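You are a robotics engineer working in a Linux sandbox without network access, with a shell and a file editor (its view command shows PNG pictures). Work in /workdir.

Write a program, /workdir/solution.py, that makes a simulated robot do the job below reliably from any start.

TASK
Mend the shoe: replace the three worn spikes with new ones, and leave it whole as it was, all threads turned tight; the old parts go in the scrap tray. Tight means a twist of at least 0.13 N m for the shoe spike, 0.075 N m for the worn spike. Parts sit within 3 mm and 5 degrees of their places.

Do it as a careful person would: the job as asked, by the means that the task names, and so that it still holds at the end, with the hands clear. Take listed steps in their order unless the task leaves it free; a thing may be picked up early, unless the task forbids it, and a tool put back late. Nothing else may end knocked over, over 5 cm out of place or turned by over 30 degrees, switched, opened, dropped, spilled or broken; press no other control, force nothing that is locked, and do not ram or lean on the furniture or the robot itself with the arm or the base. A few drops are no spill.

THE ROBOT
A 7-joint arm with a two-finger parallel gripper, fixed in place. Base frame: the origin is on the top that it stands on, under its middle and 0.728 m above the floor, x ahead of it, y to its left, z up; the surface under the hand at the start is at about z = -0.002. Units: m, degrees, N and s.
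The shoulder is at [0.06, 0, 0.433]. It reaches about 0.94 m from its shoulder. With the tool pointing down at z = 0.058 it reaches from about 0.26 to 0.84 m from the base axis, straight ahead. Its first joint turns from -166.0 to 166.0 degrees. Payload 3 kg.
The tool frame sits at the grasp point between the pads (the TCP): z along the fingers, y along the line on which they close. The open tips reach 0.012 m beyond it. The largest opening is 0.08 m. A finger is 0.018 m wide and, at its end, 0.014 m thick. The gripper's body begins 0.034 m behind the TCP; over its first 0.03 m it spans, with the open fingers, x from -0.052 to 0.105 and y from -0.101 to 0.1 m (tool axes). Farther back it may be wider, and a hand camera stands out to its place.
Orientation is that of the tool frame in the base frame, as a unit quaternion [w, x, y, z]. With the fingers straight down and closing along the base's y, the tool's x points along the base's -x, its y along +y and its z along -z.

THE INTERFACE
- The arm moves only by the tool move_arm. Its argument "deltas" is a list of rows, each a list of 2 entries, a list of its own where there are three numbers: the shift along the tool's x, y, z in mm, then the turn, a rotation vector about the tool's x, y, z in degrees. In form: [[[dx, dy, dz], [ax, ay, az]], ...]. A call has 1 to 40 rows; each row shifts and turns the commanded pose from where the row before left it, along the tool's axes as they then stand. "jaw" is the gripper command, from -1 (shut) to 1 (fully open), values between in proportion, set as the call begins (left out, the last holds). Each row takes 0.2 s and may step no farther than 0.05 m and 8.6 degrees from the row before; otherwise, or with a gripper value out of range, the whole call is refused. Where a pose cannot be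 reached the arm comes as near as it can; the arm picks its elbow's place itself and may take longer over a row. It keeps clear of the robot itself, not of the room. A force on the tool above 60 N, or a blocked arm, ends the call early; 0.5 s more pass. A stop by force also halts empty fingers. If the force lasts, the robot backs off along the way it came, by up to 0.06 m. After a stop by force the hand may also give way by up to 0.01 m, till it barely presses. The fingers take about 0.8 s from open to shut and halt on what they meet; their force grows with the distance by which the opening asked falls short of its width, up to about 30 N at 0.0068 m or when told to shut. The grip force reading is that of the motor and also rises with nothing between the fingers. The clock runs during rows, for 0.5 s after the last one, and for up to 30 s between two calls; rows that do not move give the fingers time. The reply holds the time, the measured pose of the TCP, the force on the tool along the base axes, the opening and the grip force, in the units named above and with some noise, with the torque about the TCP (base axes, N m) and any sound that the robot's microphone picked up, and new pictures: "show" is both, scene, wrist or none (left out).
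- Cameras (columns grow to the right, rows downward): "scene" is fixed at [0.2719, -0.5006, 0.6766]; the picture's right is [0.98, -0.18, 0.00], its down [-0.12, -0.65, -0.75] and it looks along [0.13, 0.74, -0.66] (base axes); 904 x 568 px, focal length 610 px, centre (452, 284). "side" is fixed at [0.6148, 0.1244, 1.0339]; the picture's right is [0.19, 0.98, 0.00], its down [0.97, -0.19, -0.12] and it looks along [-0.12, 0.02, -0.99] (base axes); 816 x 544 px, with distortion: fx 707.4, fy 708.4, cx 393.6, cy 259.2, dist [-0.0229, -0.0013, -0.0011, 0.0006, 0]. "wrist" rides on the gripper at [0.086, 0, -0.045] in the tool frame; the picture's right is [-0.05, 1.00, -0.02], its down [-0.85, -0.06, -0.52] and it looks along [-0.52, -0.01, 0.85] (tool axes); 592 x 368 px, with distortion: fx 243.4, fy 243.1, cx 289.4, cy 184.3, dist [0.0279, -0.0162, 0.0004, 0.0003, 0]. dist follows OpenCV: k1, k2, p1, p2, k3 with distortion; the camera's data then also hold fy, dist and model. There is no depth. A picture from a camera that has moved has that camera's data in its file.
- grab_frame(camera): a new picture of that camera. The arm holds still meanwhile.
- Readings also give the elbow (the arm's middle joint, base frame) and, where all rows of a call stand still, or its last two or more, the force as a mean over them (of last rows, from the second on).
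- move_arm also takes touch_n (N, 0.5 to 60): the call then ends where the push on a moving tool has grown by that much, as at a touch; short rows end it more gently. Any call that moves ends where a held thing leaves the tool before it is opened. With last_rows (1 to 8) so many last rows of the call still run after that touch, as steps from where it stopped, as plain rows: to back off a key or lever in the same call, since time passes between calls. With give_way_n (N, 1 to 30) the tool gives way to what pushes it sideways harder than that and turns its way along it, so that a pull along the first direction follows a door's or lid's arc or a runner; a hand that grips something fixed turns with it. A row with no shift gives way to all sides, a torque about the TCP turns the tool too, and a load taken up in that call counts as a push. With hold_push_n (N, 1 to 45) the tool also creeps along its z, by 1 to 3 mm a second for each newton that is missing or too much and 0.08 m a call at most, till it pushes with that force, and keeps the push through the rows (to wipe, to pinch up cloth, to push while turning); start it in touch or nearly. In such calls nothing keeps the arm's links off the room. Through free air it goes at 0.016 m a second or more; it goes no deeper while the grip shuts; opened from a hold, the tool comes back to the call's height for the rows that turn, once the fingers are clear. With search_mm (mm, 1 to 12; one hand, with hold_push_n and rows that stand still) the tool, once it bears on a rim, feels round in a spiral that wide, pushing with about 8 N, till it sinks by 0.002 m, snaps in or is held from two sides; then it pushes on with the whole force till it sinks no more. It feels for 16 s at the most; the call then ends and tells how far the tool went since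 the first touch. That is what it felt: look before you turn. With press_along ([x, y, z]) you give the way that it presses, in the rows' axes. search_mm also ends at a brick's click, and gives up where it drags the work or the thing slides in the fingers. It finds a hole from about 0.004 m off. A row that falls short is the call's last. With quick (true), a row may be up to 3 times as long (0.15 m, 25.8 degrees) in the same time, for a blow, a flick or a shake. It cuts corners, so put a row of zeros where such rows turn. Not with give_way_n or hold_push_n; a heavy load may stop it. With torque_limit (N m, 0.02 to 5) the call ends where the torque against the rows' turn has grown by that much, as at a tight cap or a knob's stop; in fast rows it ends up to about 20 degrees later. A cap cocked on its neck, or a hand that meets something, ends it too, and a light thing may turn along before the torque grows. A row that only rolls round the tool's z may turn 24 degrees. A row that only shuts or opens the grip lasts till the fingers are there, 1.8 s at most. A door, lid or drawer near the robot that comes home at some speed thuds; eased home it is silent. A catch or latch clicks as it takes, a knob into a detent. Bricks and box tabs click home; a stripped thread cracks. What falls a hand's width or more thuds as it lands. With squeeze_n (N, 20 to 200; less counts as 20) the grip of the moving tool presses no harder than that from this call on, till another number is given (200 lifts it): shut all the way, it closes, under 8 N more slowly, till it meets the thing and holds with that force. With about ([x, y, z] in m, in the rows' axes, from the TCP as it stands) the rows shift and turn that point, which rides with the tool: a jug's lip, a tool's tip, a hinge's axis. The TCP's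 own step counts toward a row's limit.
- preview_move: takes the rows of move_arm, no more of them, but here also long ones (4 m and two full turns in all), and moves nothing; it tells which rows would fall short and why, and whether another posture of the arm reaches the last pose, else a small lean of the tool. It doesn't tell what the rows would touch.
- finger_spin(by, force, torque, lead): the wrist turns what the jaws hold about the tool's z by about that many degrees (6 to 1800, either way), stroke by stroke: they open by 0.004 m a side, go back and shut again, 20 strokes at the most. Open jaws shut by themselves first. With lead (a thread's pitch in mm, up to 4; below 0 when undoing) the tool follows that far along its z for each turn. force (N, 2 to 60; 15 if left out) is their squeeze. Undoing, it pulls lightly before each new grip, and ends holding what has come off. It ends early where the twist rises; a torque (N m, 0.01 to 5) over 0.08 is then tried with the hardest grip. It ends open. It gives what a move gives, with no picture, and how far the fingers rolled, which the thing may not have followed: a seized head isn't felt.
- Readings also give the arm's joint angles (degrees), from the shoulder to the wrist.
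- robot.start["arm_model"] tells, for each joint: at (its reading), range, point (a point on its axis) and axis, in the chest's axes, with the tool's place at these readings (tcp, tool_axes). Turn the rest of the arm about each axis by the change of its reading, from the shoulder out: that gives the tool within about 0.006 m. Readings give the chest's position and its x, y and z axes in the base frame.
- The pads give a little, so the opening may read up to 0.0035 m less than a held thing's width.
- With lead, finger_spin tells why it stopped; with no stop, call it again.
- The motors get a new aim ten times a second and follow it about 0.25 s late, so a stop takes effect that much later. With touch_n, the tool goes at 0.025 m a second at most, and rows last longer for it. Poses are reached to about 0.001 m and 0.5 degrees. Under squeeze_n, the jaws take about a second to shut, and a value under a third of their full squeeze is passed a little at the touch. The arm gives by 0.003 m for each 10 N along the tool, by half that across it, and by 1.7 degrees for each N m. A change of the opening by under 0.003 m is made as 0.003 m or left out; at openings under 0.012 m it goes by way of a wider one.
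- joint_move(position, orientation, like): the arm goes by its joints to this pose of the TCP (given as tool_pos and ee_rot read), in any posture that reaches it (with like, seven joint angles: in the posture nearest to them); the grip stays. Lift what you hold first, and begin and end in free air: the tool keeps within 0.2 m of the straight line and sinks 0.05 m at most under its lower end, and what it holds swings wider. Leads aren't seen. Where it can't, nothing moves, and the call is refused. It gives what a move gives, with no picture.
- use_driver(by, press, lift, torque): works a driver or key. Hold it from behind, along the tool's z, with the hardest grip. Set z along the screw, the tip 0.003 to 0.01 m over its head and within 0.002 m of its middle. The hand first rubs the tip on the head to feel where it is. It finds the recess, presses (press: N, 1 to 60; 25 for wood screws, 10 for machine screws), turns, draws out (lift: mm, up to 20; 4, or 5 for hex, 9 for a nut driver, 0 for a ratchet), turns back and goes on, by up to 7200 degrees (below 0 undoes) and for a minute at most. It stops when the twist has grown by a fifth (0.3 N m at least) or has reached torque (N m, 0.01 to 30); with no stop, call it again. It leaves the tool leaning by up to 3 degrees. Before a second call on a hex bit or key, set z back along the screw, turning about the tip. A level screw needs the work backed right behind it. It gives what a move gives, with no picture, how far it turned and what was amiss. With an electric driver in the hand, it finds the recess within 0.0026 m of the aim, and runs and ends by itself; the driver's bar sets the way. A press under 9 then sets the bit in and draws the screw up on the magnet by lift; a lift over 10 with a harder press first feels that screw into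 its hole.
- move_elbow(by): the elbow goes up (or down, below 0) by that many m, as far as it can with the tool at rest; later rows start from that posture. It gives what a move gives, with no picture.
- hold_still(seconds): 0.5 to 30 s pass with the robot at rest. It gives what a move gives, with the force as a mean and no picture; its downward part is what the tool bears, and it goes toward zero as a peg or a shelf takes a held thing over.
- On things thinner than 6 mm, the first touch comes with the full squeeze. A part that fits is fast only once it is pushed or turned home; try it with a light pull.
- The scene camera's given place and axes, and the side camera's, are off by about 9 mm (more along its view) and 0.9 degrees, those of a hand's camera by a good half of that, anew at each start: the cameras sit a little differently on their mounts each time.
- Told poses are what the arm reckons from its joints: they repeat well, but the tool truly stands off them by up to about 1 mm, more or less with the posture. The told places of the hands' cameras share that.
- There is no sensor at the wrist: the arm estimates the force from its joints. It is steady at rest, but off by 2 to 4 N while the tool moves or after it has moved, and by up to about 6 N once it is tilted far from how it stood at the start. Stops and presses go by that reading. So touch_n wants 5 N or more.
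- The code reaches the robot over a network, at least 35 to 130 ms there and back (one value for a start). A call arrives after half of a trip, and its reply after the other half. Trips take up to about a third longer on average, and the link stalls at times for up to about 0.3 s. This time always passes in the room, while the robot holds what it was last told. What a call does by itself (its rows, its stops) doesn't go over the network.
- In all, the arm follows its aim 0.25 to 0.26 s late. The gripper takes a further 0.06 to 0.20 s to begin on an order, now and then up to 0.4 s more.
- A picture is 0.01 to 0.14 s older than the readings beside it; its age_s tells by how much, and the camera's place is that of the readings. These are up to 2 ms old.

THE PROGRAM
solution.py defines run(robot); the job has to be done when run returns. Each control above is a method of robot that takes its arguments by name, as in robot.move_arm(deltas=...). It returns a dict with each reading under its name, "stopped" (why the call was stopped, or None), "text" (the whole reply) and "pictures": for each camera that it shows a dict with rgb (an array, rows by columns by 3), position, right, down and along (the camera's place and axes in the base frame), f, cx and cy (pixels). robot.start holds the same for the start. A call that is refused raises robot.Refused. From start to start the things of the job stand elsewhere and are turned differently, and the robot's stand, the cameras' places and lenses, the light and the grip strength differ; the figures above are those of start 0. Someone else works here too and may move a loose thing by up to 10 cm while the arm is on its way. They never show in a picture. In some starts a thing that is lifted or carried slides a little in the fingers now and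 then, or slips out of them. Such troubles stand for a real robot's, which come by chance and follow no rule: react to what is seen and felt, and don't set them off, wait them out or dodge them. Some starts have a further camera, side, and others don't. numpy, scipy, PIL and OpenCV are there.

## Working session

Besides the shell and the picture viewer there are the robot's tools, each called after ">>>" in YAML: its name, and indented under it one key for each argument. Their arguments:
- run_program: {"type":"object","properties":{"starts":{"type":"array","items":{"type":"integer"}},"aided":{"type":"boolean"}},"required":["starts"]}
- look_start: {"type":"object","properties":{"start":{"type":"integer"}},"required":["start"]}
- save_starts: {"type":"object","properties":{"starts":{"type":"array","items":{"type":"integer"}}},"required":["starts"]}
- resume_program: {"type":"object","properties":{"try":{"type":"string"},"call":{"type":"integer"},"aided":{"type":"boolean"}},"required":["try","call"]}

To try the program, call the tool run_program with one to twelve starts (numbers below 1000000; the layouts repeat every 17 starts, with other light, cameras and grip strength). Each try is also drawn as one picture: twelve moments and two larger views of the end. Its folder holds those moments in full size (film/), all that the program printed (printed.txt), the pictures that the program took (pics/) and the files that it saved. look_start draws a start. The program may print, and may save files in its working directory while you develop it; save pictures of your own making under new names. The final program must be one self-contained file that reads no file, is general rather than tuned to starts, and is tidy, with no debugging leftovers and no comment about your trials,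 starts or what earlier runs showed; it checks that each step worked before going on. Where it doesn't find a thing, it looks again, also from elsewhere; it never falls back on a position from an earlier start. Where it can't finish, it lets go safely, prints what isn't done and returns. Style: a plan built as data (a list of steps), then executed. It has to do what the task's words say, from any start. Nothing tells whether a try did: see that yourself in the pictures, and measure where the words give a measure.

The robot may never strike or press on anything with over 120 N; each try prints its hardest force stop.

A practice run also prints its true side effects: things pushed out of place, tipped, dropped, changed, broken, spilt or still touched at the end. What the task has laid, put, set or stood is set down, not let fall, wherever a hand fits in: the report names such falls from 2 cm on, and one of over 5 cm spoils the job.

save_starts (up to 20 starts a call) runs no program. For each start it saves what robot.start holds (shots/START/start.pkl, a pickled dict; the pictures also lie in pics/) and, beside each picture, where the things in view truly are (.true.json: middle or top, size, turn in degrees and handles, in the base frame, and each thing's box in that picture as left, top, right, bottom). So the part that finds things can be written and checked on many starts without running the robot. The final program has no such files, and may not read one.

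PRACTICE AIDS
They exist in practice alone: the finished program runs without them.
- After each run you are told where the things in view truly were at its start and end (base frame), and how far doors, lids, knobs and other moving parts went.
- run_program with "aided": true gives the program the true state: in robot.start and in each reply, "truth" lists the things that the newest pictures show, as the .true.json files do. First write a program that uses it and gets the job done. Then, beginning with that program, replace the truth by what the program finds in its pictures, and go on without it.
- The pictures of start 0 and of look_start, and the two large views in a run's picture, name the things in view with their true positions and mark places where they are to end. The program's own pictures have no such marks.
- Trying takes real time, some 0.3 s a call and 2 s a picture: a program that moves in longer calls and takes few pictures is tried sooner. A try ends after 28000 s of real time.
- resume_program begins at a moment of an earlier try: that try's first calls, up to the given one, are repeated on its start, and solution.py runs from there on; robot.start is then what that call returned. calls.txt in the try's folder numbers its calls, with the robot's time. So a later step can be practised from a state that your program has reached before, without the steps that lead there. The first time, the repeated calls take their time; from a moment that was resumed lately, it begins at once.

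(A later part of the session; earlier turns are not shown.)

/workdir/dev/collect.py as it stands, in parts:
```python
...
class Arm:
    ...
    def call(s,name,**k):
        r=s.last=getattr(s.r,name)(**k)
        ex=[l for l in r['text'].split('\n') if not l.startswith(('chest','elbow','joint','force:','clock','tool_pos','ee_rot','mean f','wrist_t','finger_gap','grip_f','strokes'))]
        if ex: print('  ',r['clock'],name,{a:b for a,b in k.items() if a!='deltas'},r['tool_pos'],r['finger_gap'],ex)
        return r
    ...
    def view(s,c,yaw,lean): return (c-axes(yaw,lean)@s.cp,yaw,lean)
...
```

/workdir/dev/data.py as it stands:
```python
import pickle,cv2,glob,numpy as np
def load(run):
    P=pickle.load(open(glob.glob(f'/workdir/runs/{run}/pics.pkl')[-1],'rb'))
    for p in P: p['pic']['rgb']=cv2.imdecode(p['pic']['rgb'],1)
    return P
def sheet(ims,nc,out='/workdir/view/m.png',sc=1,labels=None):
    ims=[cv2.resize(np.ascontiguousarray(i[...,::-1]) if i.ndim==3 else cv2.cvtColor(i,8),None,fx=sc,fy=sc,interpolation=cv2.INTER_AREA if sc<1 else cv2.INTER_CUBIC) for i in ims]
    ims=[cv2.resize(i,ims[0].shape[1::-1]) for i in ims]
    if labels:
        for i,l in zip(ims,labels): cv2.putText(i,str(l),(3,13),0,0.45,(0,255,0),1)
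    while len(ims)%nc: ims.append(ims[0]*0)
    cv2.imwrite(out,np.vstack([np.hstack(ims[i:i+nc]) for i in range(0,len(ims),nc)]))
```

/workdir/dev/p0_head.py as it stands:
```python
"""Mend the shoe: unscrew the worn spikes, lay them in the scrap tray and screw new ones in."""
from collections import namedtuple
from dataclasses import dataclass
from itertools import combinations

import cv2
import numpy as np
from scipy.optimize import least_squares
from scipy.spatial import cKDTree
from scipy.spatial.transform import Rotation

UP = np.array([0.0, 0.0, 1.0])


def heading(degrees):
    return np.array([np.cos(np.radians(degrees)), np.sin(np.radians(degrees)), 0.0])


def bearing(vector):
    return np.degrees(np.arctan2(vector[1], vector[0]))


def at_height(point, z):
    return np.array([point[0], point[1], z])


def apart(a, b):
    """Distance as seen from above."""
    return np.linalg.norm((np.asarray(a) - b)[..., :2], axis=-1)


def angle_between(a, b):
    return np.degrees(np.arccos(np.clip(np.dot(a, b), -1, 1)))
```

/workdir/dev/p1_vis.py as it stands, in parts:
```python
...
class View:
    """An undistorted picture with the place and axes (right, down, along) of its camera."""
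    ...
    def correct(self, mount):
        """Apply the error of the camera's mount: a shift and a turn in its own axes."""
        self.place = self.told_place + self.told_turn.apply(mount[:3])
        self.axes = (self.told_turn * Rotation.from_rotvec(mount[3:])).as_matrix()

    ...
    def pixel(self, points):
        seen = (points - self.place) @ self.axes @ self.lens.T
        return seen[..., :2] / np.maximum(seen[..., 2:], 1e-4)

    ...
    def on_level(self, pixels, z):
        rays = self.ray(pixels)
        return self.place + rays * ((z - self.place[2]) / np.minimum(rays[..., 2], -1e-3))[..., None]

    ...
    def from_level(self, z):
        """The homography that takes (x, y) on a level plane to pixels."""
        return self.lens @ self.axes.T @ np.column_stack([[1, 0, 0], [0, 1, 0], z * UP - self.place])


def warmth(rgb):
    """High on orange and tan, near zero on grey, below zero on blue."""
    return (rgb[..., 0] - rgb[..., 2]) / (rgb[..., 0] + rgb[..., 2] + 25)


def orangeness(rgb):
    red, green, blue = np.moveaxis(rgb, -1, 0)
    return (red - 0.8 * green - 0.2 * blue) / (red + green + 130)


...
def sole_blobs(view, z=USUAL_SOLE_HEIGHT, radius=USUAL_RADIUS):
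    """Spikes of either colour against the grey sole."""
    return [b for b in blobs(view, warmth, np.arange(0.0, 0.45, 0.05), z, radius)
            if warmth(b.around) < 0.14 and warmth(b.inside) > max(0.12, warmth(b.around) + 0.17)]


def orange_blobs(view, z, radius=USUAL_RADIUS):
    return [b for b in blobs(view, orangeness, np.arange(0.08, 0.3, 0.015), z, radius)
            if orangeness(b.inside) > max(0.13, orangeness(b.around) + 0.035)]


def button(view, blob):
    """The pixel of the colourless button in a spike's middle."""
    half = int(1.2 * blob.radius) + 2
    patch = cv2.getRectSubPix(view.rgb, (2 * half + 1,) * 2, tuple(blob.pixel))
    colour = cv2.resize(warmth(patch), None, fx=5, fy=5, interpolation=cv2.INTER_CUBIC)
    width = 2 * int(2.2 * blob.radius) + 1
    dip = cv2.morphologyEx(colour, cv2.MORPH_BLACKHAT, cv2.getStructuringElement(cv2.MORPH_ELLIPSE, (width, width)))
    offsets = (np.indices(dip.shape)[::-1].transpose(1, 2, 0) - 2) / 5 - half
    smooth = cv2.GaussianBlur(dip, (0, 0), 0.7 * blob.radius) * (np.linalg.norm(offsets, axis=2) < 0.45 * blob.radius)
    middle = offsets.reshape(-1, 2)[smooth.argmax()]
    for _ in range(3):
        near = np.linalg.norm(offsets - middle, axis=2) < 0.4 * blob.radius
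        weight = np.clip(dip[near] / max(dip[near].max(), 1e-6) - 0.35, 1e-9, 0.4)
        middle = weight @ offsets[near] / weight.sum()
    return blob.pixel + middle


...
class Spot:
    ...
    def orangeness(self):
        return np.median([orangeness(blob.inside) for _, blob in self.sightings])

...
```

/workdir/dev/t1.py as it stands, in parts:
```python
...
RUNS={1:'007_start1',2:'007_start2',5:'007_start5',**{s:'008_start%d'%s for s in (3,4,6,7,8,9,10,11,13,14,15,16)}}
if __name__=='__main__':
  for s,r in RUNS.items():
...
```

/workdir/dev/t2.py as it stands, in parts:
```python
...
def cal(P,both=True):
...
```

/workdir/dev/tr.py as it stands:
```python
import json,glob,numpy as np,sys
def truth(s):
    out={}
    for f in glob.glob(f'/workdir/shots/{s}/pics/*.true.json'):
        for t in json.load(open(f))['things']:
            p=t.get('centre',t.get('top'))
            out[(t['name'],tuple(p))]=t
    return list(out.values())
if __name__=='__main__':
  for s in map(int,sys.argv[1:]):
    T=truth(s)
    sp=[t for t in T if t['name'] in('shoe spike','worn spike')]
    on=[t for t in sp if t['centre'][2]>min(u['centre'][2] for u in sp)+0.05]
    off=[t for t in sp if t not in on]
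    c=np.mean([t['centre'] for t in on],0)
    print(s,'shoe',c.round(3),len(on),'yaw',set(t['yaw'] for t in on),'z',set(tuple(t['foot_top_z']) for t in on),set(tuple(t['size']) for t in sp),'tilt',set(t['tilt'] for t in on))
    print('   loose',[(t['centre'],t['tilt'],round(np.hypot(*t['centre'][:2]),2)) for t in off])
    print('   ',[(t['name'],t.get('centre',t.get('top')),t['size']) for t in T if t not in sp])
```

View /workdir/view/m.png

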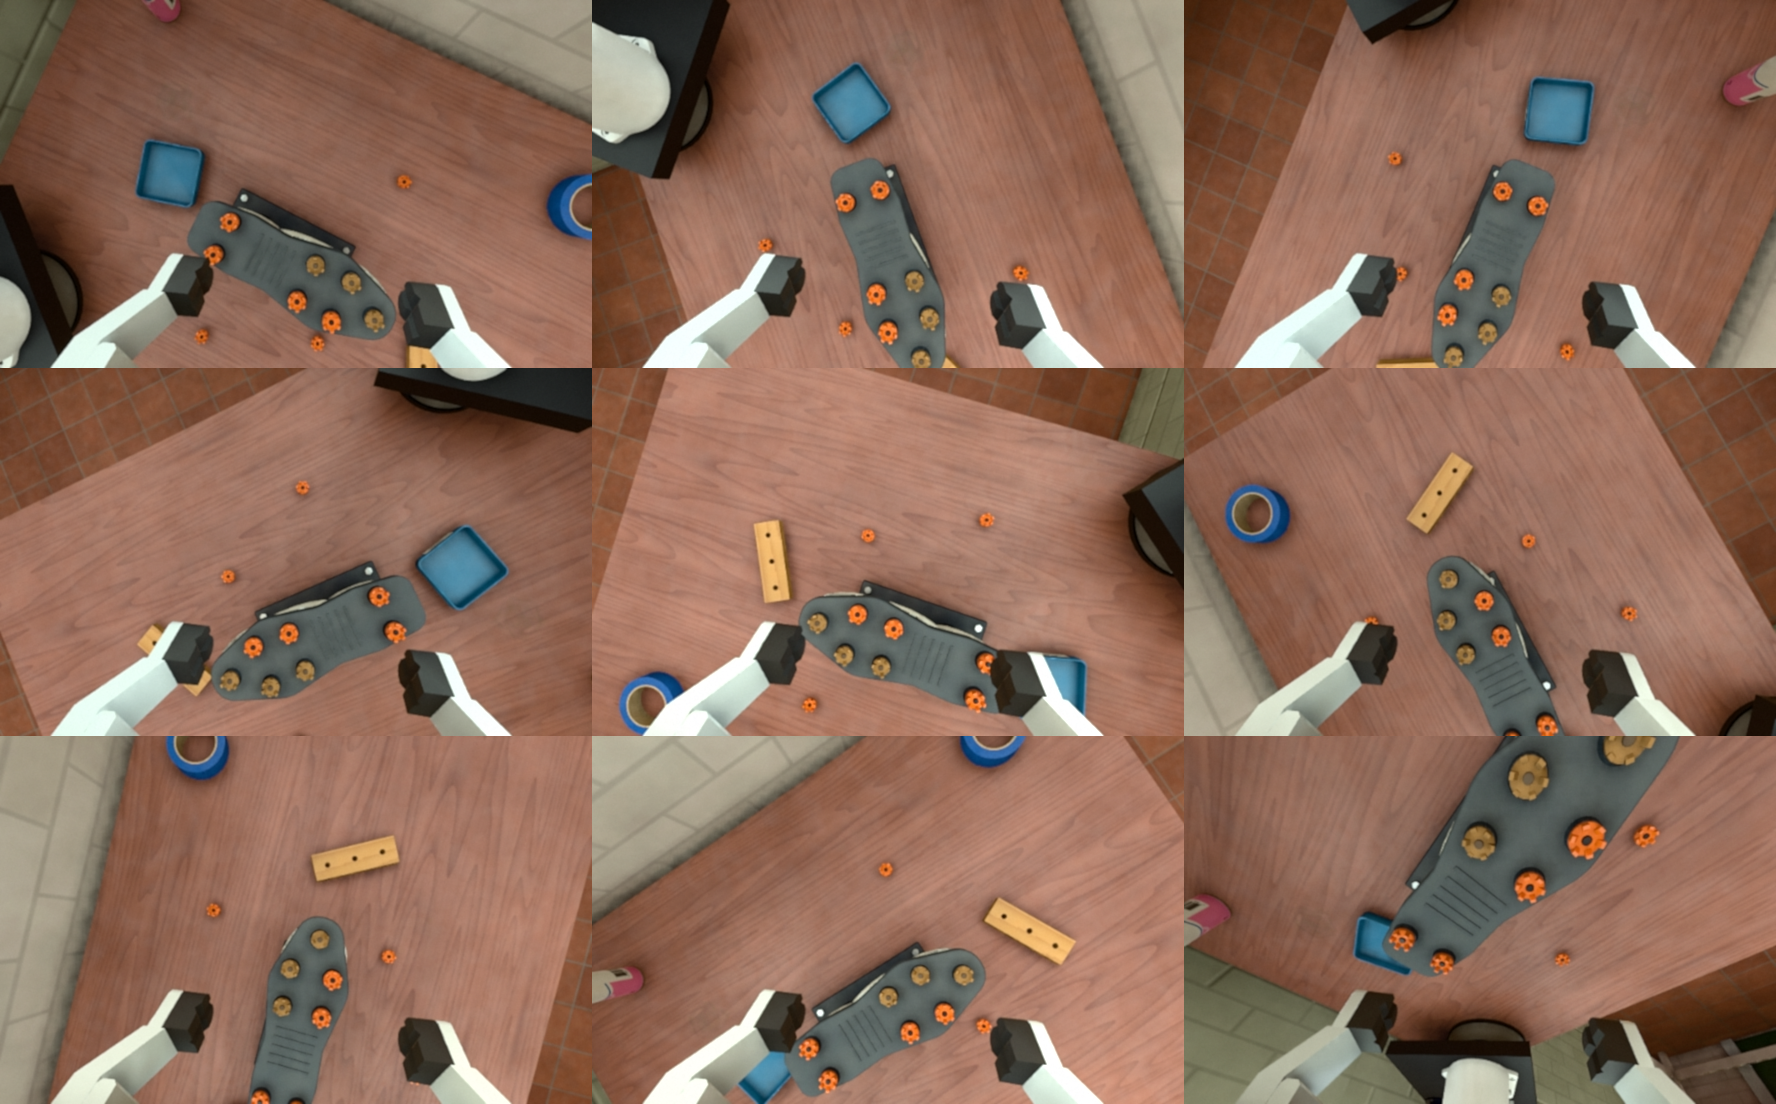

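```bash
cd /workdir/dev && cat > t4.py <<'E'
from t2 import *
for s in (1,8,6):
    T=[t for t in truth(s) if t['name'] in('shoe spike',)]
    C=np.array([t['centre'][:2]+[(t['centre'][2]+sum(t['foot_top_z']))/3+0.003] for t in T])
    P=[p for p in load(RUNS[s]) if p['tag'] in('survey','calib','local')]
    obs=[]
    for p in P:
        v=View(p['pic']); o=[]
        for b in sole_blobs(v)+orange_blobs(v,0.005):
            d=np.linalg.norm(v.pixel(C)-b.pixel,axis=1)
            if d.min()<14 and orangeness(b.inside)>0.16 and v.ray(b.pixel)[2]<-0.75: o.append([d.argmin(),*button(v,b)])
        if o: obs.append((v,np.array(o),p['tag'],p))
    def res(x,sel):
        out=[]
        for v,o,t,_ in obs:
            if t not in sel: continue
            v.correct(x[:6]); u=v.pixel(C[o[:,0].astype(int)])
            out.append((u-o[:,1:]))
        return out
    f=least_squares(lambda x:np.concatenate(res(x,('calib','local'))).ravel(),np.zeros(6),loss='soft_l1',x_scale=0.001)
    print(s,(f.x*1000).round(1))
    for (v,o,t,p),r in zip(obs,res(f.x,('survey','calib','local'))):
        d=o[:,1:]-v.lens[:2,2]
        A=np.vstack([np.c_[np.ones(len(d)),np.zeros(len(d)),d[:,0],-d[:,1]],np.c_[np.zeros(len(d)),np.ones(len(d)),d[:,1],d[:,0]]])
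        c=np.linalg.lstsq(A,r.T.ravel(),rcond=None)[0]
        R=Rotation.from_quat(np.roll(p['last']['ee_rot'],-1))
        if len(set(o[:,0]))>3: print(t,len(o),'mean',np.median(r,0).round(1),'scale %.1f%% roll %.2f'%(c[2]*100,np.degrees(c[3])),'left %.2f'%np.median(abs(A@c-r.T.ravel())),'cam in tool',(R.inv().apply(v.told_place-p['last']['tool_pos'])*1000).round(1),(R.inv()*v.told_turn).as_rotvec(degrees=True).round(1),p['pic']['age_s'])
E
python t4.py; python -c "
import pickle
for s in range(17):
    st=pickle.load(open(f'/workdir/shots/{s}/start.pkl','rb')); print(s,st['joint angles'],st['tool_pos'],st['chest position'],list(st['pictures']))"
```

```text
1 [ 0.3 -2.6  2.6 -4.9  0.5 -1.5]
survey 11 mean [0.1 0.8] scale -0.4% roll 0.30 left 1.13 cam in tool [ 89.   -0.6 -48.5] [-24.7 -33.2  82.3] 0.124
survey 11 mean [0.2 1.5] scale 0.3% roll 0.42 left 0.93 cam in tool [ 89.2  -0.7 -48.6] [-24.8 -33.1  82.4] 0.104
survey 11 mean [-0.5  1.2] scale 1.8% roll 0.03 left 0.55 cam in tool [ 89.1  -0.5 -48.6] [-24.8 -33.1  82.4] 0.127
survey 10 mean [-1.4  1. ] scale 0.4% roll 0.25 left 0.55 cam in tool [ 88.9  -0.4 -48. ] [-24.9 -33.1  82.3] 0.108
survey 10 mean [-1.5 -0.2] scale 0.2% roll -0.33 left 0.98 cam in tool [ 88.8  -0.8 -48.1] [-24.9 -33.2  82.3] 0.121
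survey 7 mean [-0.8 -1.7] scale 2.3% roll -0.10 left 1.09 cam in tool [ 89.1  -0.5 -48.2] [-25.  -33.2  82.3] 0.121
survey 7 mean [ 0.4 -2.1] scale 3.0% roll -0.86 left 0.71 cam in tool [ 88.9  -0.6 -48.3] [-24.9 -33.3  82.3] 0.111
survey 9 mean [ 1.3 -0.1] scale 0.5% roll 0.72 left 0.94 cam in tool [ 89.   -0.6 -48.4] [-24.8 -33.2  82.4] 0.119
calib 4 mean [-0.3  0.2] scale 0.4% roll -0.15 left 0.51 cam in tool [ 89.5  -0.7 -48.3] [-24.9 -33.2  82.3] 0.127
calib 6 mean [0.4 0.1] scale 0.1% roll -0.05 left 0.21 cam in tool [ 88.9  -0.5 -48.5] [-24.8 -33.1  82.4] 0.098
8 [-1.2 -0.5  6.  -8.5 -0.8  1.3]
survey 10 mean [0.1 1.2] scale 2.0% roll 0.50 left 0.78 cam in tool [ 87.4   0.8 -48.4] [-26.6 -26.6  87.6] 0.038
survey 11 mean [-0.8  0.9] scale 2.1% roll -0.40 left 0.75 cam in tool [ 87.5   1.  -48.6] [-26.6 -26.5  87.7] 0.02
survey 11 mean [-0.8 -0.3] scale 0.1% roll -0.55 left 0.67 cam in tool [ 87.6   1.  -48.5] [-26.5 -26.6  87.6] 0.027
survey 11 mean [-0.5 -1.1] scale 0.9% roll 0.21 left 1.02 cam in tool [ 87.7   0.9 -48.7] [-26.5 -26.5  87.6] 0.025
survey 11 mean [ 1.2 -1.2] scale 0.8% roll 0.15 left 0.38 cam in tool [ 87.9   0.5 -48.6] [-26.6 -26.4  87.7] 0.042
survey 10 mean [ 1.4 -0.2] scale 2.1% roll 0.15 left 0.70 cam in tool [ 87.4   1.1 -48.3] [-26.5 -26.4  87.7] 0.027
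survey 10 mean [1.1 1.7] scale 1.5% roll -0.74 left 0.45 cam in tool [ 87.8   1.4 -48.4] [-26.7 -26.5  87.7] 0.044
survey 10 mean [0.1 0.9] scale -0.7% roll 1.89 left 0.80 cam in tool [ 88.    0.9 -48.3] [-26.8 -26.5  87.7] 0.026
calib 7 mean [-0.3  0.4] scale 0.7% roll 0.13 left 0.15 cam in tool [ 87.5   0.9 -48.5] [-26.6 -26.3  87.6] 0.035
calib 8 mean [ 0.2 -0.1] scale 0.2% roll -0.04 left 0.30 cam in tool [ 87.5   1.1 -48.2] [-26.5 -26.6  87.6] 0.024
calib 9 mean [ 0.5 -0.4] scale 0.2% roll 0.15 left 0.20 cam in tool [ 87.7   0.9 -48.4] [-26.6 -26.6  87.6] 0.023
local 4 mean [-0.2  0.4] scale -0.3% roll -0.12 left 0.55 cam in tool [ 87.9   0.9 -48.6] [-26.6 -26.4  87.7] 0.044
local 6 mean [-0.4  0.1] scale 0.2% roll 0.01 left 0.45 cam in tool [ 87.7   0.7 -48.4] [-26.7 -26.4  87.7] 0.03
6 [-2.3 -5.   2.9 -5.8 -3.8 -5.7]
survey 10 mean [-2.  -0.4] scale 0.6% roll 0.58 left 1.28 cam in tool [ 87.3   3.1 -44. ] [-26.9 -25.9  92.2] 0.041
survey 11 mean [-1.6 -1.2] scale 0.5% roll 1.08 left 0.86 cam in tool [ 87.1   3.1 -43.9] [-27.  -25.9  92.3] 0.048
survey 11 mean [-0.9 -2.2] scale -0.3% roll 1.38 left 0.93 cam in tool [ 87.2   3.4 -44.4] [-27.1 -25.9  92.2] 0.032
survey 11 mean [ 0.4 -1.3] scale 2.5% roll 0.25 left 0.86 cam in tool [ 87.2   3.6 -44.2] [-27.1 -25.9  92.3] 0.026
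survey 11 mean [1.4 0.9] scale 0.7% roll -0.74 left 1.46 cam in tool [ 87.4   3.4 -44.1] [-27.1 -25.9  92.4] 0.043
survey 11 mean [ 1.4 -0.9] scale -0.6% roll 1.15 left 0.93 cam in tool [ 87.5   3.5 -43.9] [-27.1 -26.   92.3] 0.036
survey 11 mean [1.5 1. ] scale 0.1% roll 0.47 left 1.12 cam in tool [ 87.    3.5 -43.9] [-27.1 -25.9  92.3] 0.053
survey 10 mean [-1.   1.5] scale 0.2% roll -0.15 left 0.63 cam in tool [ 87.5   3.4 -44. ] [-27.1 -26.   92.3] 0.037
calib 7 mean [ 0.  -0.4] scale 0.5% roll 0.44 left 0.58 cam in tool [ 87.3   3.3 -44.3] [-27.  -26.   92.3] 0.042
calib 5 mean [-0.6  0.5] scale -0.0% roll 0.26 left 0.19 cam in tool [ 87.2   3.  -43.7] [-27.1 -25.9  92.1] 0.041
local 4 mean [ 0.1 -0.7] scale -0.4% roll -0.38 left 0.27 cam in tool [ 87.3   3.6 -44.2] [-27.1 -26.   92.3] 0.043
local 4 mean [ 1.3 -0.9] scale -1.5% roll -0.50 left 0.11 cam in tool [ 86.9   3.  -44.1] [-27.  -25.9  92.2] 0.03
local 4 mean [-0.6 -0.1] scale -0.4% roll 0.77 left 0.16 cam in tool [ 87.1   3.1 -44.1] [-27.  -25.8  92.3] 0.036
local 5 mean [1.  0.3] scale 1.5% roll 0.01 left 0.84 cam in tool [ 86.8   2.9 -43.9] [-27.2 -26.   92.3] 0.048
0 [15.4, -19.8, 1.5, 142.0, 0.6, 57.8, 16.5] [0.4687, 0.1248, 0.4162] [-0.0, -0.0001, 0.4329] ['scene', 'wrist', 'side']
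1 [-8.5, -35.2, -10.6, 155.0, -7.0, 60.0, -13.7] [0.3889, -0.1165, 0.4097] [0.0001, 0.0001, 0.433] ['scene', 'wrist', 'side']
2 [-93.9, -9.5, -0.6, 147.9, -0.2, 41.6, -94.3] [0.0262, -0.4326, 0.3187] [-0.0, -0.0001, 0.4329] ['scene', 'wrist', 'side']
3 [-13.1, -16.2, -0.1, 137.3, -0.1, 58.9, -13.1] [0.4987, -0.1028, 0.4253] [-0.0001, 0.0001, 0.4331] ['scene', 'wrist', 'side']
4 [64.9, -22.4, 1.4, 144.4, 0.6, 58.0, 65.7] [0.2258, 0.3784, 0.4162] [0.0002, -0.0, 0.433] ['scene', 'wrist', 'side']
5 [82.8, -1.5, 2.6, 129.4, 0.1, 52.0, 85.3] [0.101, 0.5146, 0.3734] [0.0, 0.0001, 0.433] ['scene', 'wrist', 'side']
6 [40.3, -33.0, 1.6, 151.3, 1.0, 61.7, 41.1] [0.329, 0.243, 0.4267] [-0.0, -0.0, 0.4329] ['scene', 'wrist', 'side']
7 [56.4, -17.7, 1.7, 143.2, 0.6, 54.6, 57.7] [0.2875, 0.3654, 0.3961] [-0.0002, 0.0002, 0.433] ['scene', 'wrist', 'side']
8 [9.0, -12.5, 2.2, 148.5, 0.7, 44.0, 10.7] [0.478, 0.0829, 0.3329] [-0.0001, 0.0, 0.433] ['scene', 'wrist', 'side']
9 [3.5, -6.9, 2.4, 134.0, 0.4, 52.9, 5.7] [0.5453, 0.0506, 0.3836] [-0.0001, 0.0001, 0.433] ['scene', 'wrist', 'side']
10 [51.5, -19.1, -12.0, 139.2, -4.6, 59.7, 42.5] [0.4002, 0.2742, 0.4274] [0.0, -0.0, 0.4331] ['scene', 'wrist', 'side']
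11 [70.3, -16.1, 1.7, 142.5, 0.6, 53.6, 71.5] [0.1948, 0.4165, 0.3913] [-0.0002, 0.0001, 0.4331] ['scene', 'wrist', 'side']
12 [12.5, -7.2, 2.9, 144.1, 0.6, 43.2, 14.9] [0.4967, 0.1197, 0.3258] [-0.0001, -0.0002, 0.4331] ['scene', 'wrist', 'side']
13 [31.8, -14.0, 1.7, 145.5, 0.6, 48.6, 33.1] [0.4214, 0.2397, 0.3596] [-0.0001, -0.0, 0.433] ['scene', 'wrist', 'side']
14 [68.7, -19.0, 37.4, 144.0, 14.4, 52.0, 95.5] [-0.0644, 0.4171, 0.3737] [-0.0, -0.0, 0.4329] ['scene', 'wrist', 'side']
15 [52.5, -14.6, 1.7, 151.0, 0.7, 43.6, 53.7] [0.301, 0.3347, 0.3312] [0.0, -0.0002, 0.4328] ['scene', 'wrist', 'side']
16 [-2.9, -11.2, -3.1, 141.1, -0.8, 50.2, -5.4] [0.5122, -0.0476, 0.3688] [0.0001, -0.0002, 0.433] ['scene', 'wrist', 'side']
```

```bash
cd /workdir/dev && cat > t5.py <<'E'
from t2 import *
s=6; m=np.array([-2.3,-5.,2.9,-5.8,-3.8,-5.7])/1000
T=[t for t in truth(s) if t['name'] in('shoe spike',)]
C=np.array([t['centre'][:2]+[(t['centre'][2]+sum(t['foot_top_z']))/3+0.003] for t in T]); print(C)
P=[p for p in load(RUNS[s]) if p['tag'] in('survey',)]
print([t['centre'] for t in P[2]['truth'] if t['name']=='shoe spike'])
ims=[]
for c in C:
  for p in P:
    v=View(p['pic'],m); u=v.pixel(c)
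    im=cv2.resize(cv2.getRectSubPix(v.rgb,(25,25),tuple(u)),None,fx=7,fy=7,interpolation=cv2.INTER_CUBIC).clip(0,255).astype(np.uint8)
    cv2.drawMarker(im,(87,87),(0,255,0),0,8)
    for b in sole_blobs(v)+orange_blobs(v,0.005):
        if np.linalg.norm(b.pixel-u)<8:
            cv2.drawMarker(im,tuple((87+7*(button(v,b)-u)).astype(int)),(0,255,255),1,8)
            cv2.circle(im,tuple((87+7*(b.pixel-u)).astype(int)),3,(255,255,255))
    ims.append(im)
sheet(ims,8)
E
python t5.py
```

```text
[[0.199      0.34       0.14366667]
 [0.209      0.396      0.14366667]
 [0.073      0.351      0.00266667]
 [0.244      0.433      0.14366667]
 [0.034      0.323      0.00266667]
 [0.179      0.266      0.00266667]
 [0.369      0.497      0.14366667]]
[[0.199, 0.34, 0.141], [0.209, 0.396, 0.141], [0.073, 0.351, 0.0], [0.244, 0.433, 0.141], [0.034, 0.323, 0.0], [0.179, 0.266, 0.0], [0.369, 0.497, 0.141]]
```

View /workdir/view/m.png

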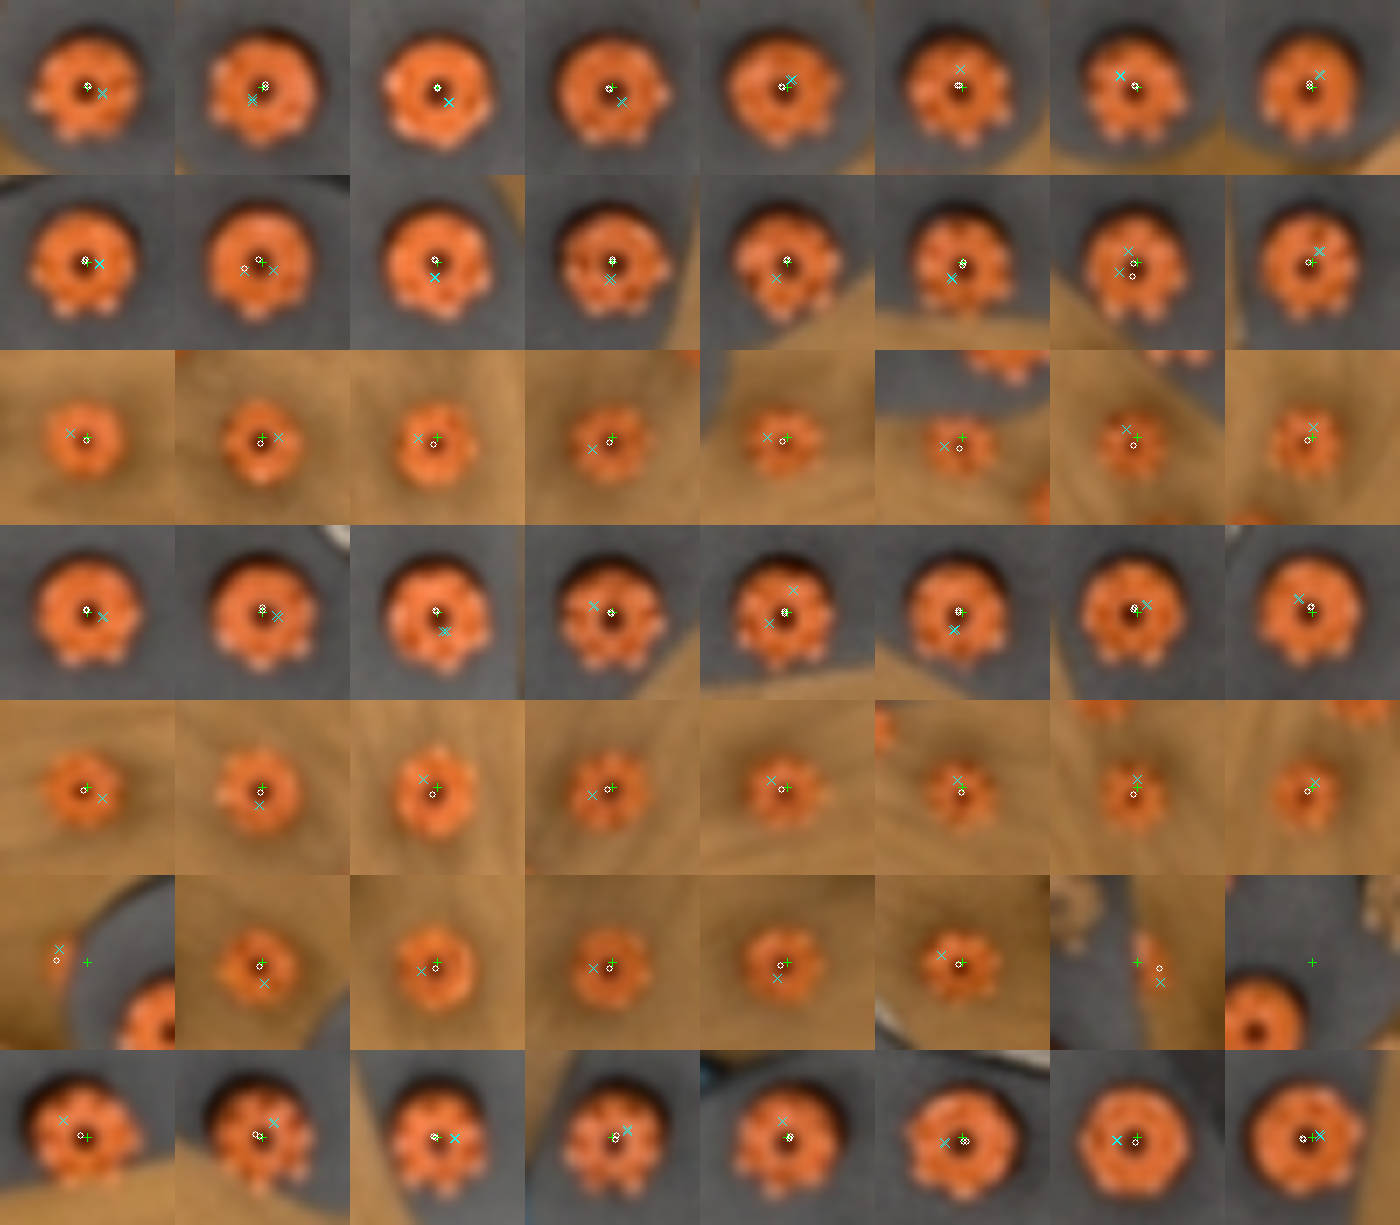

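```bash
cd /workdir/dev && cat > t6.py <<'E'
import p1_vis
from t2 import *
import sys
def b_red(view, blob):
    half = int(1.2 * blob.radius) + 2
    patch = cv2.getRectSubPix(view.rgb, (2 * half + 1,) * 2, tuple(blob.pixel))
    colour = cv2.resize(patch[...,0], None, fx=5, fy=5, interpolation=cv2.INTER_CUBIC)
    width = 2 * int(2.2 * blob.radius) + 1
    dip = cv2.morphologyEx(colour, cv2.MORPH_BLACKHAT, cv2.getStructuringElement(cv2.MORPH_ELLIPSE, (width, width)))
    offsets = (np.indices(dip.shape)[::-1].transpose(1, 2, 0) - 2) / 5 - half
    smooth = cv2.GaussianBlur(dip, (0, 0), 0.7 * blob.radius) * (np.linalg.norm(offsets, axis=2) < 0.45 * blob.radius)
    middle = offsets.reshape(-1, 2)[smooth.argmax()]
    for _ in range(3):
        near = np.linalg.norm(offsets - middle, axis=2) < 0.4 * blob.radius
        weight = np.clip(dip[near] / max(dip[near].max(), 1e-6) - 0.35, 1e-9, 0.4)
        middle = weight @ offsets[near] / weight.sum()
    return blob.pixel + middle
p1_vis.button={'red':b_red,'mid':lambda v,b:b.pixel}[sys.argv[1]]
M={}
for s,r in RUNS.items():
    T=[t for t in truth(s) if t['name'] in('shoe spike','worn spike')]
    C=np.array([t['centre'][:2]+[(t['centre'][2]+sum(t['foot_top_z']))/3] for t in T]); k=(C[:,2].max()-C[:,2].min())/0.1317
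    for S,L,m,e in cal(load(r)):
        E=np.array([x.place-C[np.linalg.norm(C-x.place,axis=1).argmin()] for x in S[3:]+L])*1000
        print(s,len(S),len(L),'px %.2f'%e,'sole',E[:4].mean(0).round(1),'loose',E[4:].mean(0).round(1),end=' | ')
    print()
    M[s]=(m,k,np.array([x.place for x in S]),np.array([x.place for x in L]))
if sys.argv[1]=='red': pickle.dump(M,open('mounts.pkl','wb'))
E
(python t6.py red > /tmp/a & python t6.py mid > /tmp/b; wait); cat /tmp/a /tmp/b
```

```text
1 7 3 px 0.07 sole [ 0.5 -0.1  9.2] loose [ 0.2  1.4 10.7] | 1 7 3 px 0.08 sole [0.  0.1 4. ] loose [-0.   0.5  3.9] | 
2 7 3 px 0.09 sole [-0.3 -0.8 13.3] loose [ 0.8  1.5 17. ] | 2 7 3 px 0.14 sole [-0.3 -0.9  4.1] loose [-0.5 -1.   3.2] | 
5 7 3 px 0.08 sole [ 0.   1.9 21. ] loose [-0.3  3.1 25.7] | 5 7 3 px 0.10 sole [0.1 0.7 7.2] loose [0.1 0.5 6. ] | 
3 7 3 px 0.05 sole [-0.1  0.1 16.3] loose [-1.8 -1.  18.7] | 3 7 3 px 0.05 sole [0.1 0.6 3.6] loose [0.2 0.5 2.7] | 
4 7 3 px 0.07 sole [ 0.5 -1.1 -1.8] loose [ 1.6 -5.  -5.7] | 4 7 3 px 0.07 sole [ 0.1 -0.   3.5] loose [0.5 0.2 3.3] | 
6 7 3 px 0.08 sole [-0.1  0.6 11.5] loose [ 1.5  2.8 13.6] | 6 7 3 px 0.09 sole [-0.3  0.4  3.9] loose [-0.6 -0.2  3.4] | 
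7 7 3 px 0.07 sole [ 1.3 -0.6 -8.8] loose [  2.8  -3.9 -11.1] | 7 7 3 px 0.08 sole [ 0.9 -0.8  2.9] loose [ 1.1 -1.4  2.9] | 
8 7 3 px 0.07 sole [ 0.1 -1.2  4. ] loose [-0.8 -3.3  2. ] | 8 7 3 px 0.08 sole [ 0.2 -0.6  2.3] loose [-0.2 -1.   2.3] | 
9 7 3 px 0.06 sole [-1.1 -0.8 -5.3] loose [-1.1 -1.3 -9.5] | 9 7 3 px 0.06 sole [-0.1  0.   3.3] loose [-0.   0.2  2.9] | 
10 7 3 px 0.06 sole [ 0.3 -1.2 10.7] loose [ 1.  -2.   9.5] | 10 7 3 px 0.11 sole [ 0.4 -1.   5.7] loose [ 0.7 -1.5  5.2] | 
11 7 3 px 0.08 sole [-0.4 -0.1  9. ] loose [-2.2  0.6  9.6] | 11 7 3 px 0.09 sole [-0.2 -0.   2.8] loose [-0.   0.3  2.6] | 
13 7 3 px 0.06 sole [-0.1 -0.6  8.3] loose [-3.  -2.5 10.5] | 13 7 3 px 0.08 sole [-0.2 -0.6  1.8] loose [-0.4 -1.2  1.6] | 
14 7 3 px 0.08 sole [0.1 0.7 4. ] loose [0.4 0.7 5. ] | 14 7 3 px 0.08 sole [0.  0.7 2.2] loose [-0.   1.1  2.2] | 
15 7 3 px 0.07 sole [ 0.4 -0.1  6.6] loose [0.1 0.  7.7] | 15 7 3 px 0.08 sole [ 0.2 -0.1  3.1] loose [ 0.5 -0.2  3.5] | 
16 7 3 px 0.11 sole [-1.2 -0.4 14.1] loose [ 6.3 10.7 20.7] | 16 7 3 px 0.11 sole [-0.7 -0.9  4.5] loose [-1.  -1.1  3.7] | 
1 7 3 px 0.14 sole [ 0.7 -0.2  5.8] loose [0.5 1.3 6.6] | 1 7 3 px 0.15 sole [ 0.6 -0.5  4.8] loose [0.4 1.3 6.9] | 
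2 7 3 px 0.13 sole [-0.3 -1.2  9. ] loose [ 0.7  1.3 12.9] | 2 7 3 px 0.19 sole [-0.3 -1.1  4.7] loose [-0.1 -0.2  5.2] | 
5 7 3 px 0.18 sole [ 0.1  1.5 19. ] loose [-0.4  3.1 24.6] | 5 7 3 px 0.17 sole [ 0.2  0.6 10.2] loose [-0.1  1.3 10.9] | 
3 7 3 px 0.10 sole [ 0.1  0.3 13.8] loose [-2.  -1.1 17.5] | 3 7 3 px 0.12 sole [0.3 0.7 1.7] loose [0.1 0.5 1.9] | 
4 7 3 px 0.09 sole [ 0.7 -1.4 -2.9] loose [ 1.5 -4.3 -5.6] | 4 7 3 px 0.11 sole [ 0.3 -0.1  2.3] loose [0.5 1.2 3.5] | 
6 7 3 px 0.12 sole [-0.3  0.2  6.1] loose [0.2 2.  7.7] | 6 7 3 px 0.13 sole [-0.4  0.   3.7] loose [1.1 0.2 5.8] | 
7 7 3 px 0.10 sole [  1.3  -1.  -11. ] loose [  2.9  -3.9 -12.5] | 7 7 3 px 0.14 sole [ 0.8 -1.3  1.1] loose [ 0.8 -1.3  2.5] | 
8 7 3 px 0.11 sole [ 0.1 -1.6  1.5] loose [-1.  -3.3  0.6] | 8 7 3 px 0.13 sole [ 0.2 -0.6  2.2] loose [-0.   0.1  3.9] | 
9 7 3 px 0.11 sole [ -1.7  -1.4 -12.3] loose [ -1.3  -1.8 -17.3] | 9 7 3 px 0.15 sole [-0.1 -0.1  2.8] loose [0.4 0.6 5.1] | 
10 7 3 px 0.11 sole [ 0.5 -1.8 10.1] loose [ 0.9 -1.7 10.7] | 10 7 3 px 0.15 sole [ 0.5 -1.4  5.8] loose [ 0.4 -0.8  7.3] | 
11 7 3 px 0.12 sole [-0.  -0.1  5.5] loose [-1.1  0.6  5.8] | 11 7 3 px 0.16 sole [-0.2  0.   3.8] loose [-4.1  0.2  6.4] | 
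13 7 3 px 0.11 sole [ 0.1 -0.7  3.3] loose [-2.4 -1.5  5.1] | 13 7 3 px 0.12 sole [ 0.  -0.6  0.8] loose [-0.7 -1.9  2.3] | 
14 7 3 px 0.13 sole [-0.1  0.4  0.4] loose [0.2 0.7 1.5] | 14 7 3 px 0.16 sole [-0.1  0.3  2.6] loose [0.4 0.6 5.3] | 
15 7 3 px 0.11 sole [ 0.5 -0.2  3.4] loose [ 0.5 -0.   4.5] | 15 7 3 px 0.15 sole [ 0.4 -0.2  2.2] loose [-0.2  0.2  3.6] | 
16 7 3 px 0.15 sole [-1.5 -0.7 10.9] loose [ 6.4 10.7 18.6] | 16 7 3 px 0.15 sole [-1.  -1.1  3.5] loose [-0.3  0.1  4.5] | 
```

```bash
cd /workdir/dev && python - <<'E'
s=open('p1_vis.py').read()
s=s.replace('"""The pixel of the colourless button in a spike\'s middle."""','"""The pixel of the dark button in a spike\'s middle."""').replace('colour = cv2.resize(warmth(patch), None','red = cv2.resize(patch[..., 0], None').replace('cv2.morphologyEx(colour,','cv2.morphologyEx(red,')
open('p1_vis.py','w').write(s)
E
cat > t7.py <<'E'
from t1 import *
import sys
M=pickle.load(open('mounts.pkl','rb'))
def prep(v,last):
    R=Rotation.from_quat(np.roll(last['ee_rot'],-1)); p=np.array(last['tool_pos']); g=last['finger_gap']/2
    valid=(v.rgb.max(2)>0).astype(np.uint8)
    for side in(-1,1):
        c=[[x*(0.011 if z>0 else 0.014),side*y,z] for x in(-1,1) for z,ys in((0.014,(g-0.002,g+0.017)),(-0.04,(g-0.002,g+0.03))) for y in ys]
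        cv2.fillConvexPoly(valid,cv2.convexHull(v.pixel(p+R.apply(c)).astype(np.int32)),0)
    v.valid=cv2.erode(valid,np.ones((11,11)))
    g=np.sqrt(v.rgb.mean(2)+10)
    v.grey=g
    d=cv2.GaussianBlur(g,(0,0),0.8)-cv2.GaussianBlur(g,(0,0),2.5)
    v.tex=d/np.sqrt(cv2.GaussianBlur(d*d,(0,0),3)+0.04**2)*v.valid
    v.edges=(cv2.Canny(cv2.GaussianBlur((g*15).astype(np.uint8),(0,0),1),14,28,L2gradient=True)>0)&(v.valid>0)
def relief(views,table):
    clouds=[]
    for v in views:
        others=sorted((o for o in views if apart(o.place,v.place)>0.03),key=lambda o:np.linalg.norm(o.place-v.place))[:4]
        rows,cols=np.nonzero(v.edges)
        h=v.place[2]-table
        B=np.median([apart(o.place,v.place) for o in others])
        levels=v.place[2]-1/np.arange(1/(h+0.8),1/max(0.12,h-0.4),1.5/(v.f*B))
        sc=np.zeros((len(levels),len(others),len(rows)),np.float32)
        for i,z in enumerate(levels):
            inv=np.linalg.inv(v.from_level(z))
            for j,o in enumerate(others):
                w=cv2.warpPerspective(o.tex,o.from_level(z)@inv,v.size,flags=cv2.INTER_LINEAR|cv2.WARP_INVERSE_MAP)
                sc[i,j]=2*cv2.blur(w*v.tex,(11,11))[rows,cols]/(cv2.blur(w*w+v.tex**2,(11,11))[rows,cols]+0.1)
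        sc=np.sort(sc,1)
        tot=np.maximum(sc,0.3).sum(1)
        best=tot.argmax(0); n=np.arange(len(rows))
        far=np.abs(np.arange(len(levels))[:,None]-best)>3
        ok=(sc[best,-2,n]>0.7)&(tot[best,n]>(tot*far).max(0)+0.15)
        P=v.on_level(np.c_[cols,rows][ok],levels[best[ok]])
        clouds.append(P[P[:,2]>table+0.008])
    out=[]
    trees=[cKDTree(c) for c in clouds]
    for c in clouds:
        n=sum(t.query(c,k=3,distance_upper_bound=0.008)[0][:,-1]<1 for t in trees)
        out.append(c[n>=2])
    return np.vstack(out)
def draw(C,c,T,half=0.5,px=0.0025):
    n=int(2*half/px); im=np.zeros((n,n,3),np.uint8)+60
    C=C[np.argsort(C[:,2])]
    col=cv2.applyColorMap(np.clip(C[:,2]/0.33*255,0,255).astype(np.uint8)[None],cv2.COLORMAP_TURBO)[0,:,::-1]
    uv=lambda p:(int(n/2-(p[1]-c[1])/px),int(n/2-(p[0]-c[0])/px))
    for p,k in zip(C,col): cv2.circle(im,uv(p),1,k.tolist(),-1)
    for t in T:
        p=t.get('centre',t.get('top'))
        if 'spike'!=t['name'][-5:]: cv2.putText(im,t['name'][-8:]+' %.2f'%t.get('foot_top_z',[0,0])[1],uv(p),0,0.35,(255,255,255))
        elif p[2]<0.05: cv2.circle(im,uv(p),5,(255,255,255))
    cv2.circle(im,uv([0,0]),8,(255,0,255))
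    return im
if __name__=='__main__':
  ims=[];SS=list(map(int,sys.argv[1:]))
  for s in SS:
    P=[p for p in load(RUNS[s]) if p['tag']=='survey']; m,k,S,L=M[s]
    V=[View(p['pic'],m) for p in P]
    for v,p in zip(V,P): prep(v,p['last'])
    t0=time.time(); C=relief(V,L[:,2].mean()-0.011*k); print(s,len(C),time.time()-t0)
    np.save(f'/tmp/cloud{s}.npy',C)
    T={(t['name'],tuple(t.get('centre',t.get('top')))):t for p in P for t in p['truth']}.values()
    ims.append(draw(C,S.mean(0),T,0.55))
  sheet(ims,4,labels=SS)
E
python t7.py 2 3 4 5 6 7 8 10 13 14 15 16
```

```text
2 13391 9.461490154266357
3 15694 12.497428894042969
4 15937 11.015692710876465
5 14780 9.47773027420044
6 13073 9.32823395729065
7 11650 8.962362289428711
8 11746 9.740548133850098
10 14670 9.987699270248413
13 11474 10.64602255821228
14 11289 9.896296501159668
15 12545 11.272109031677246
16 15733 11.608378410339355
```

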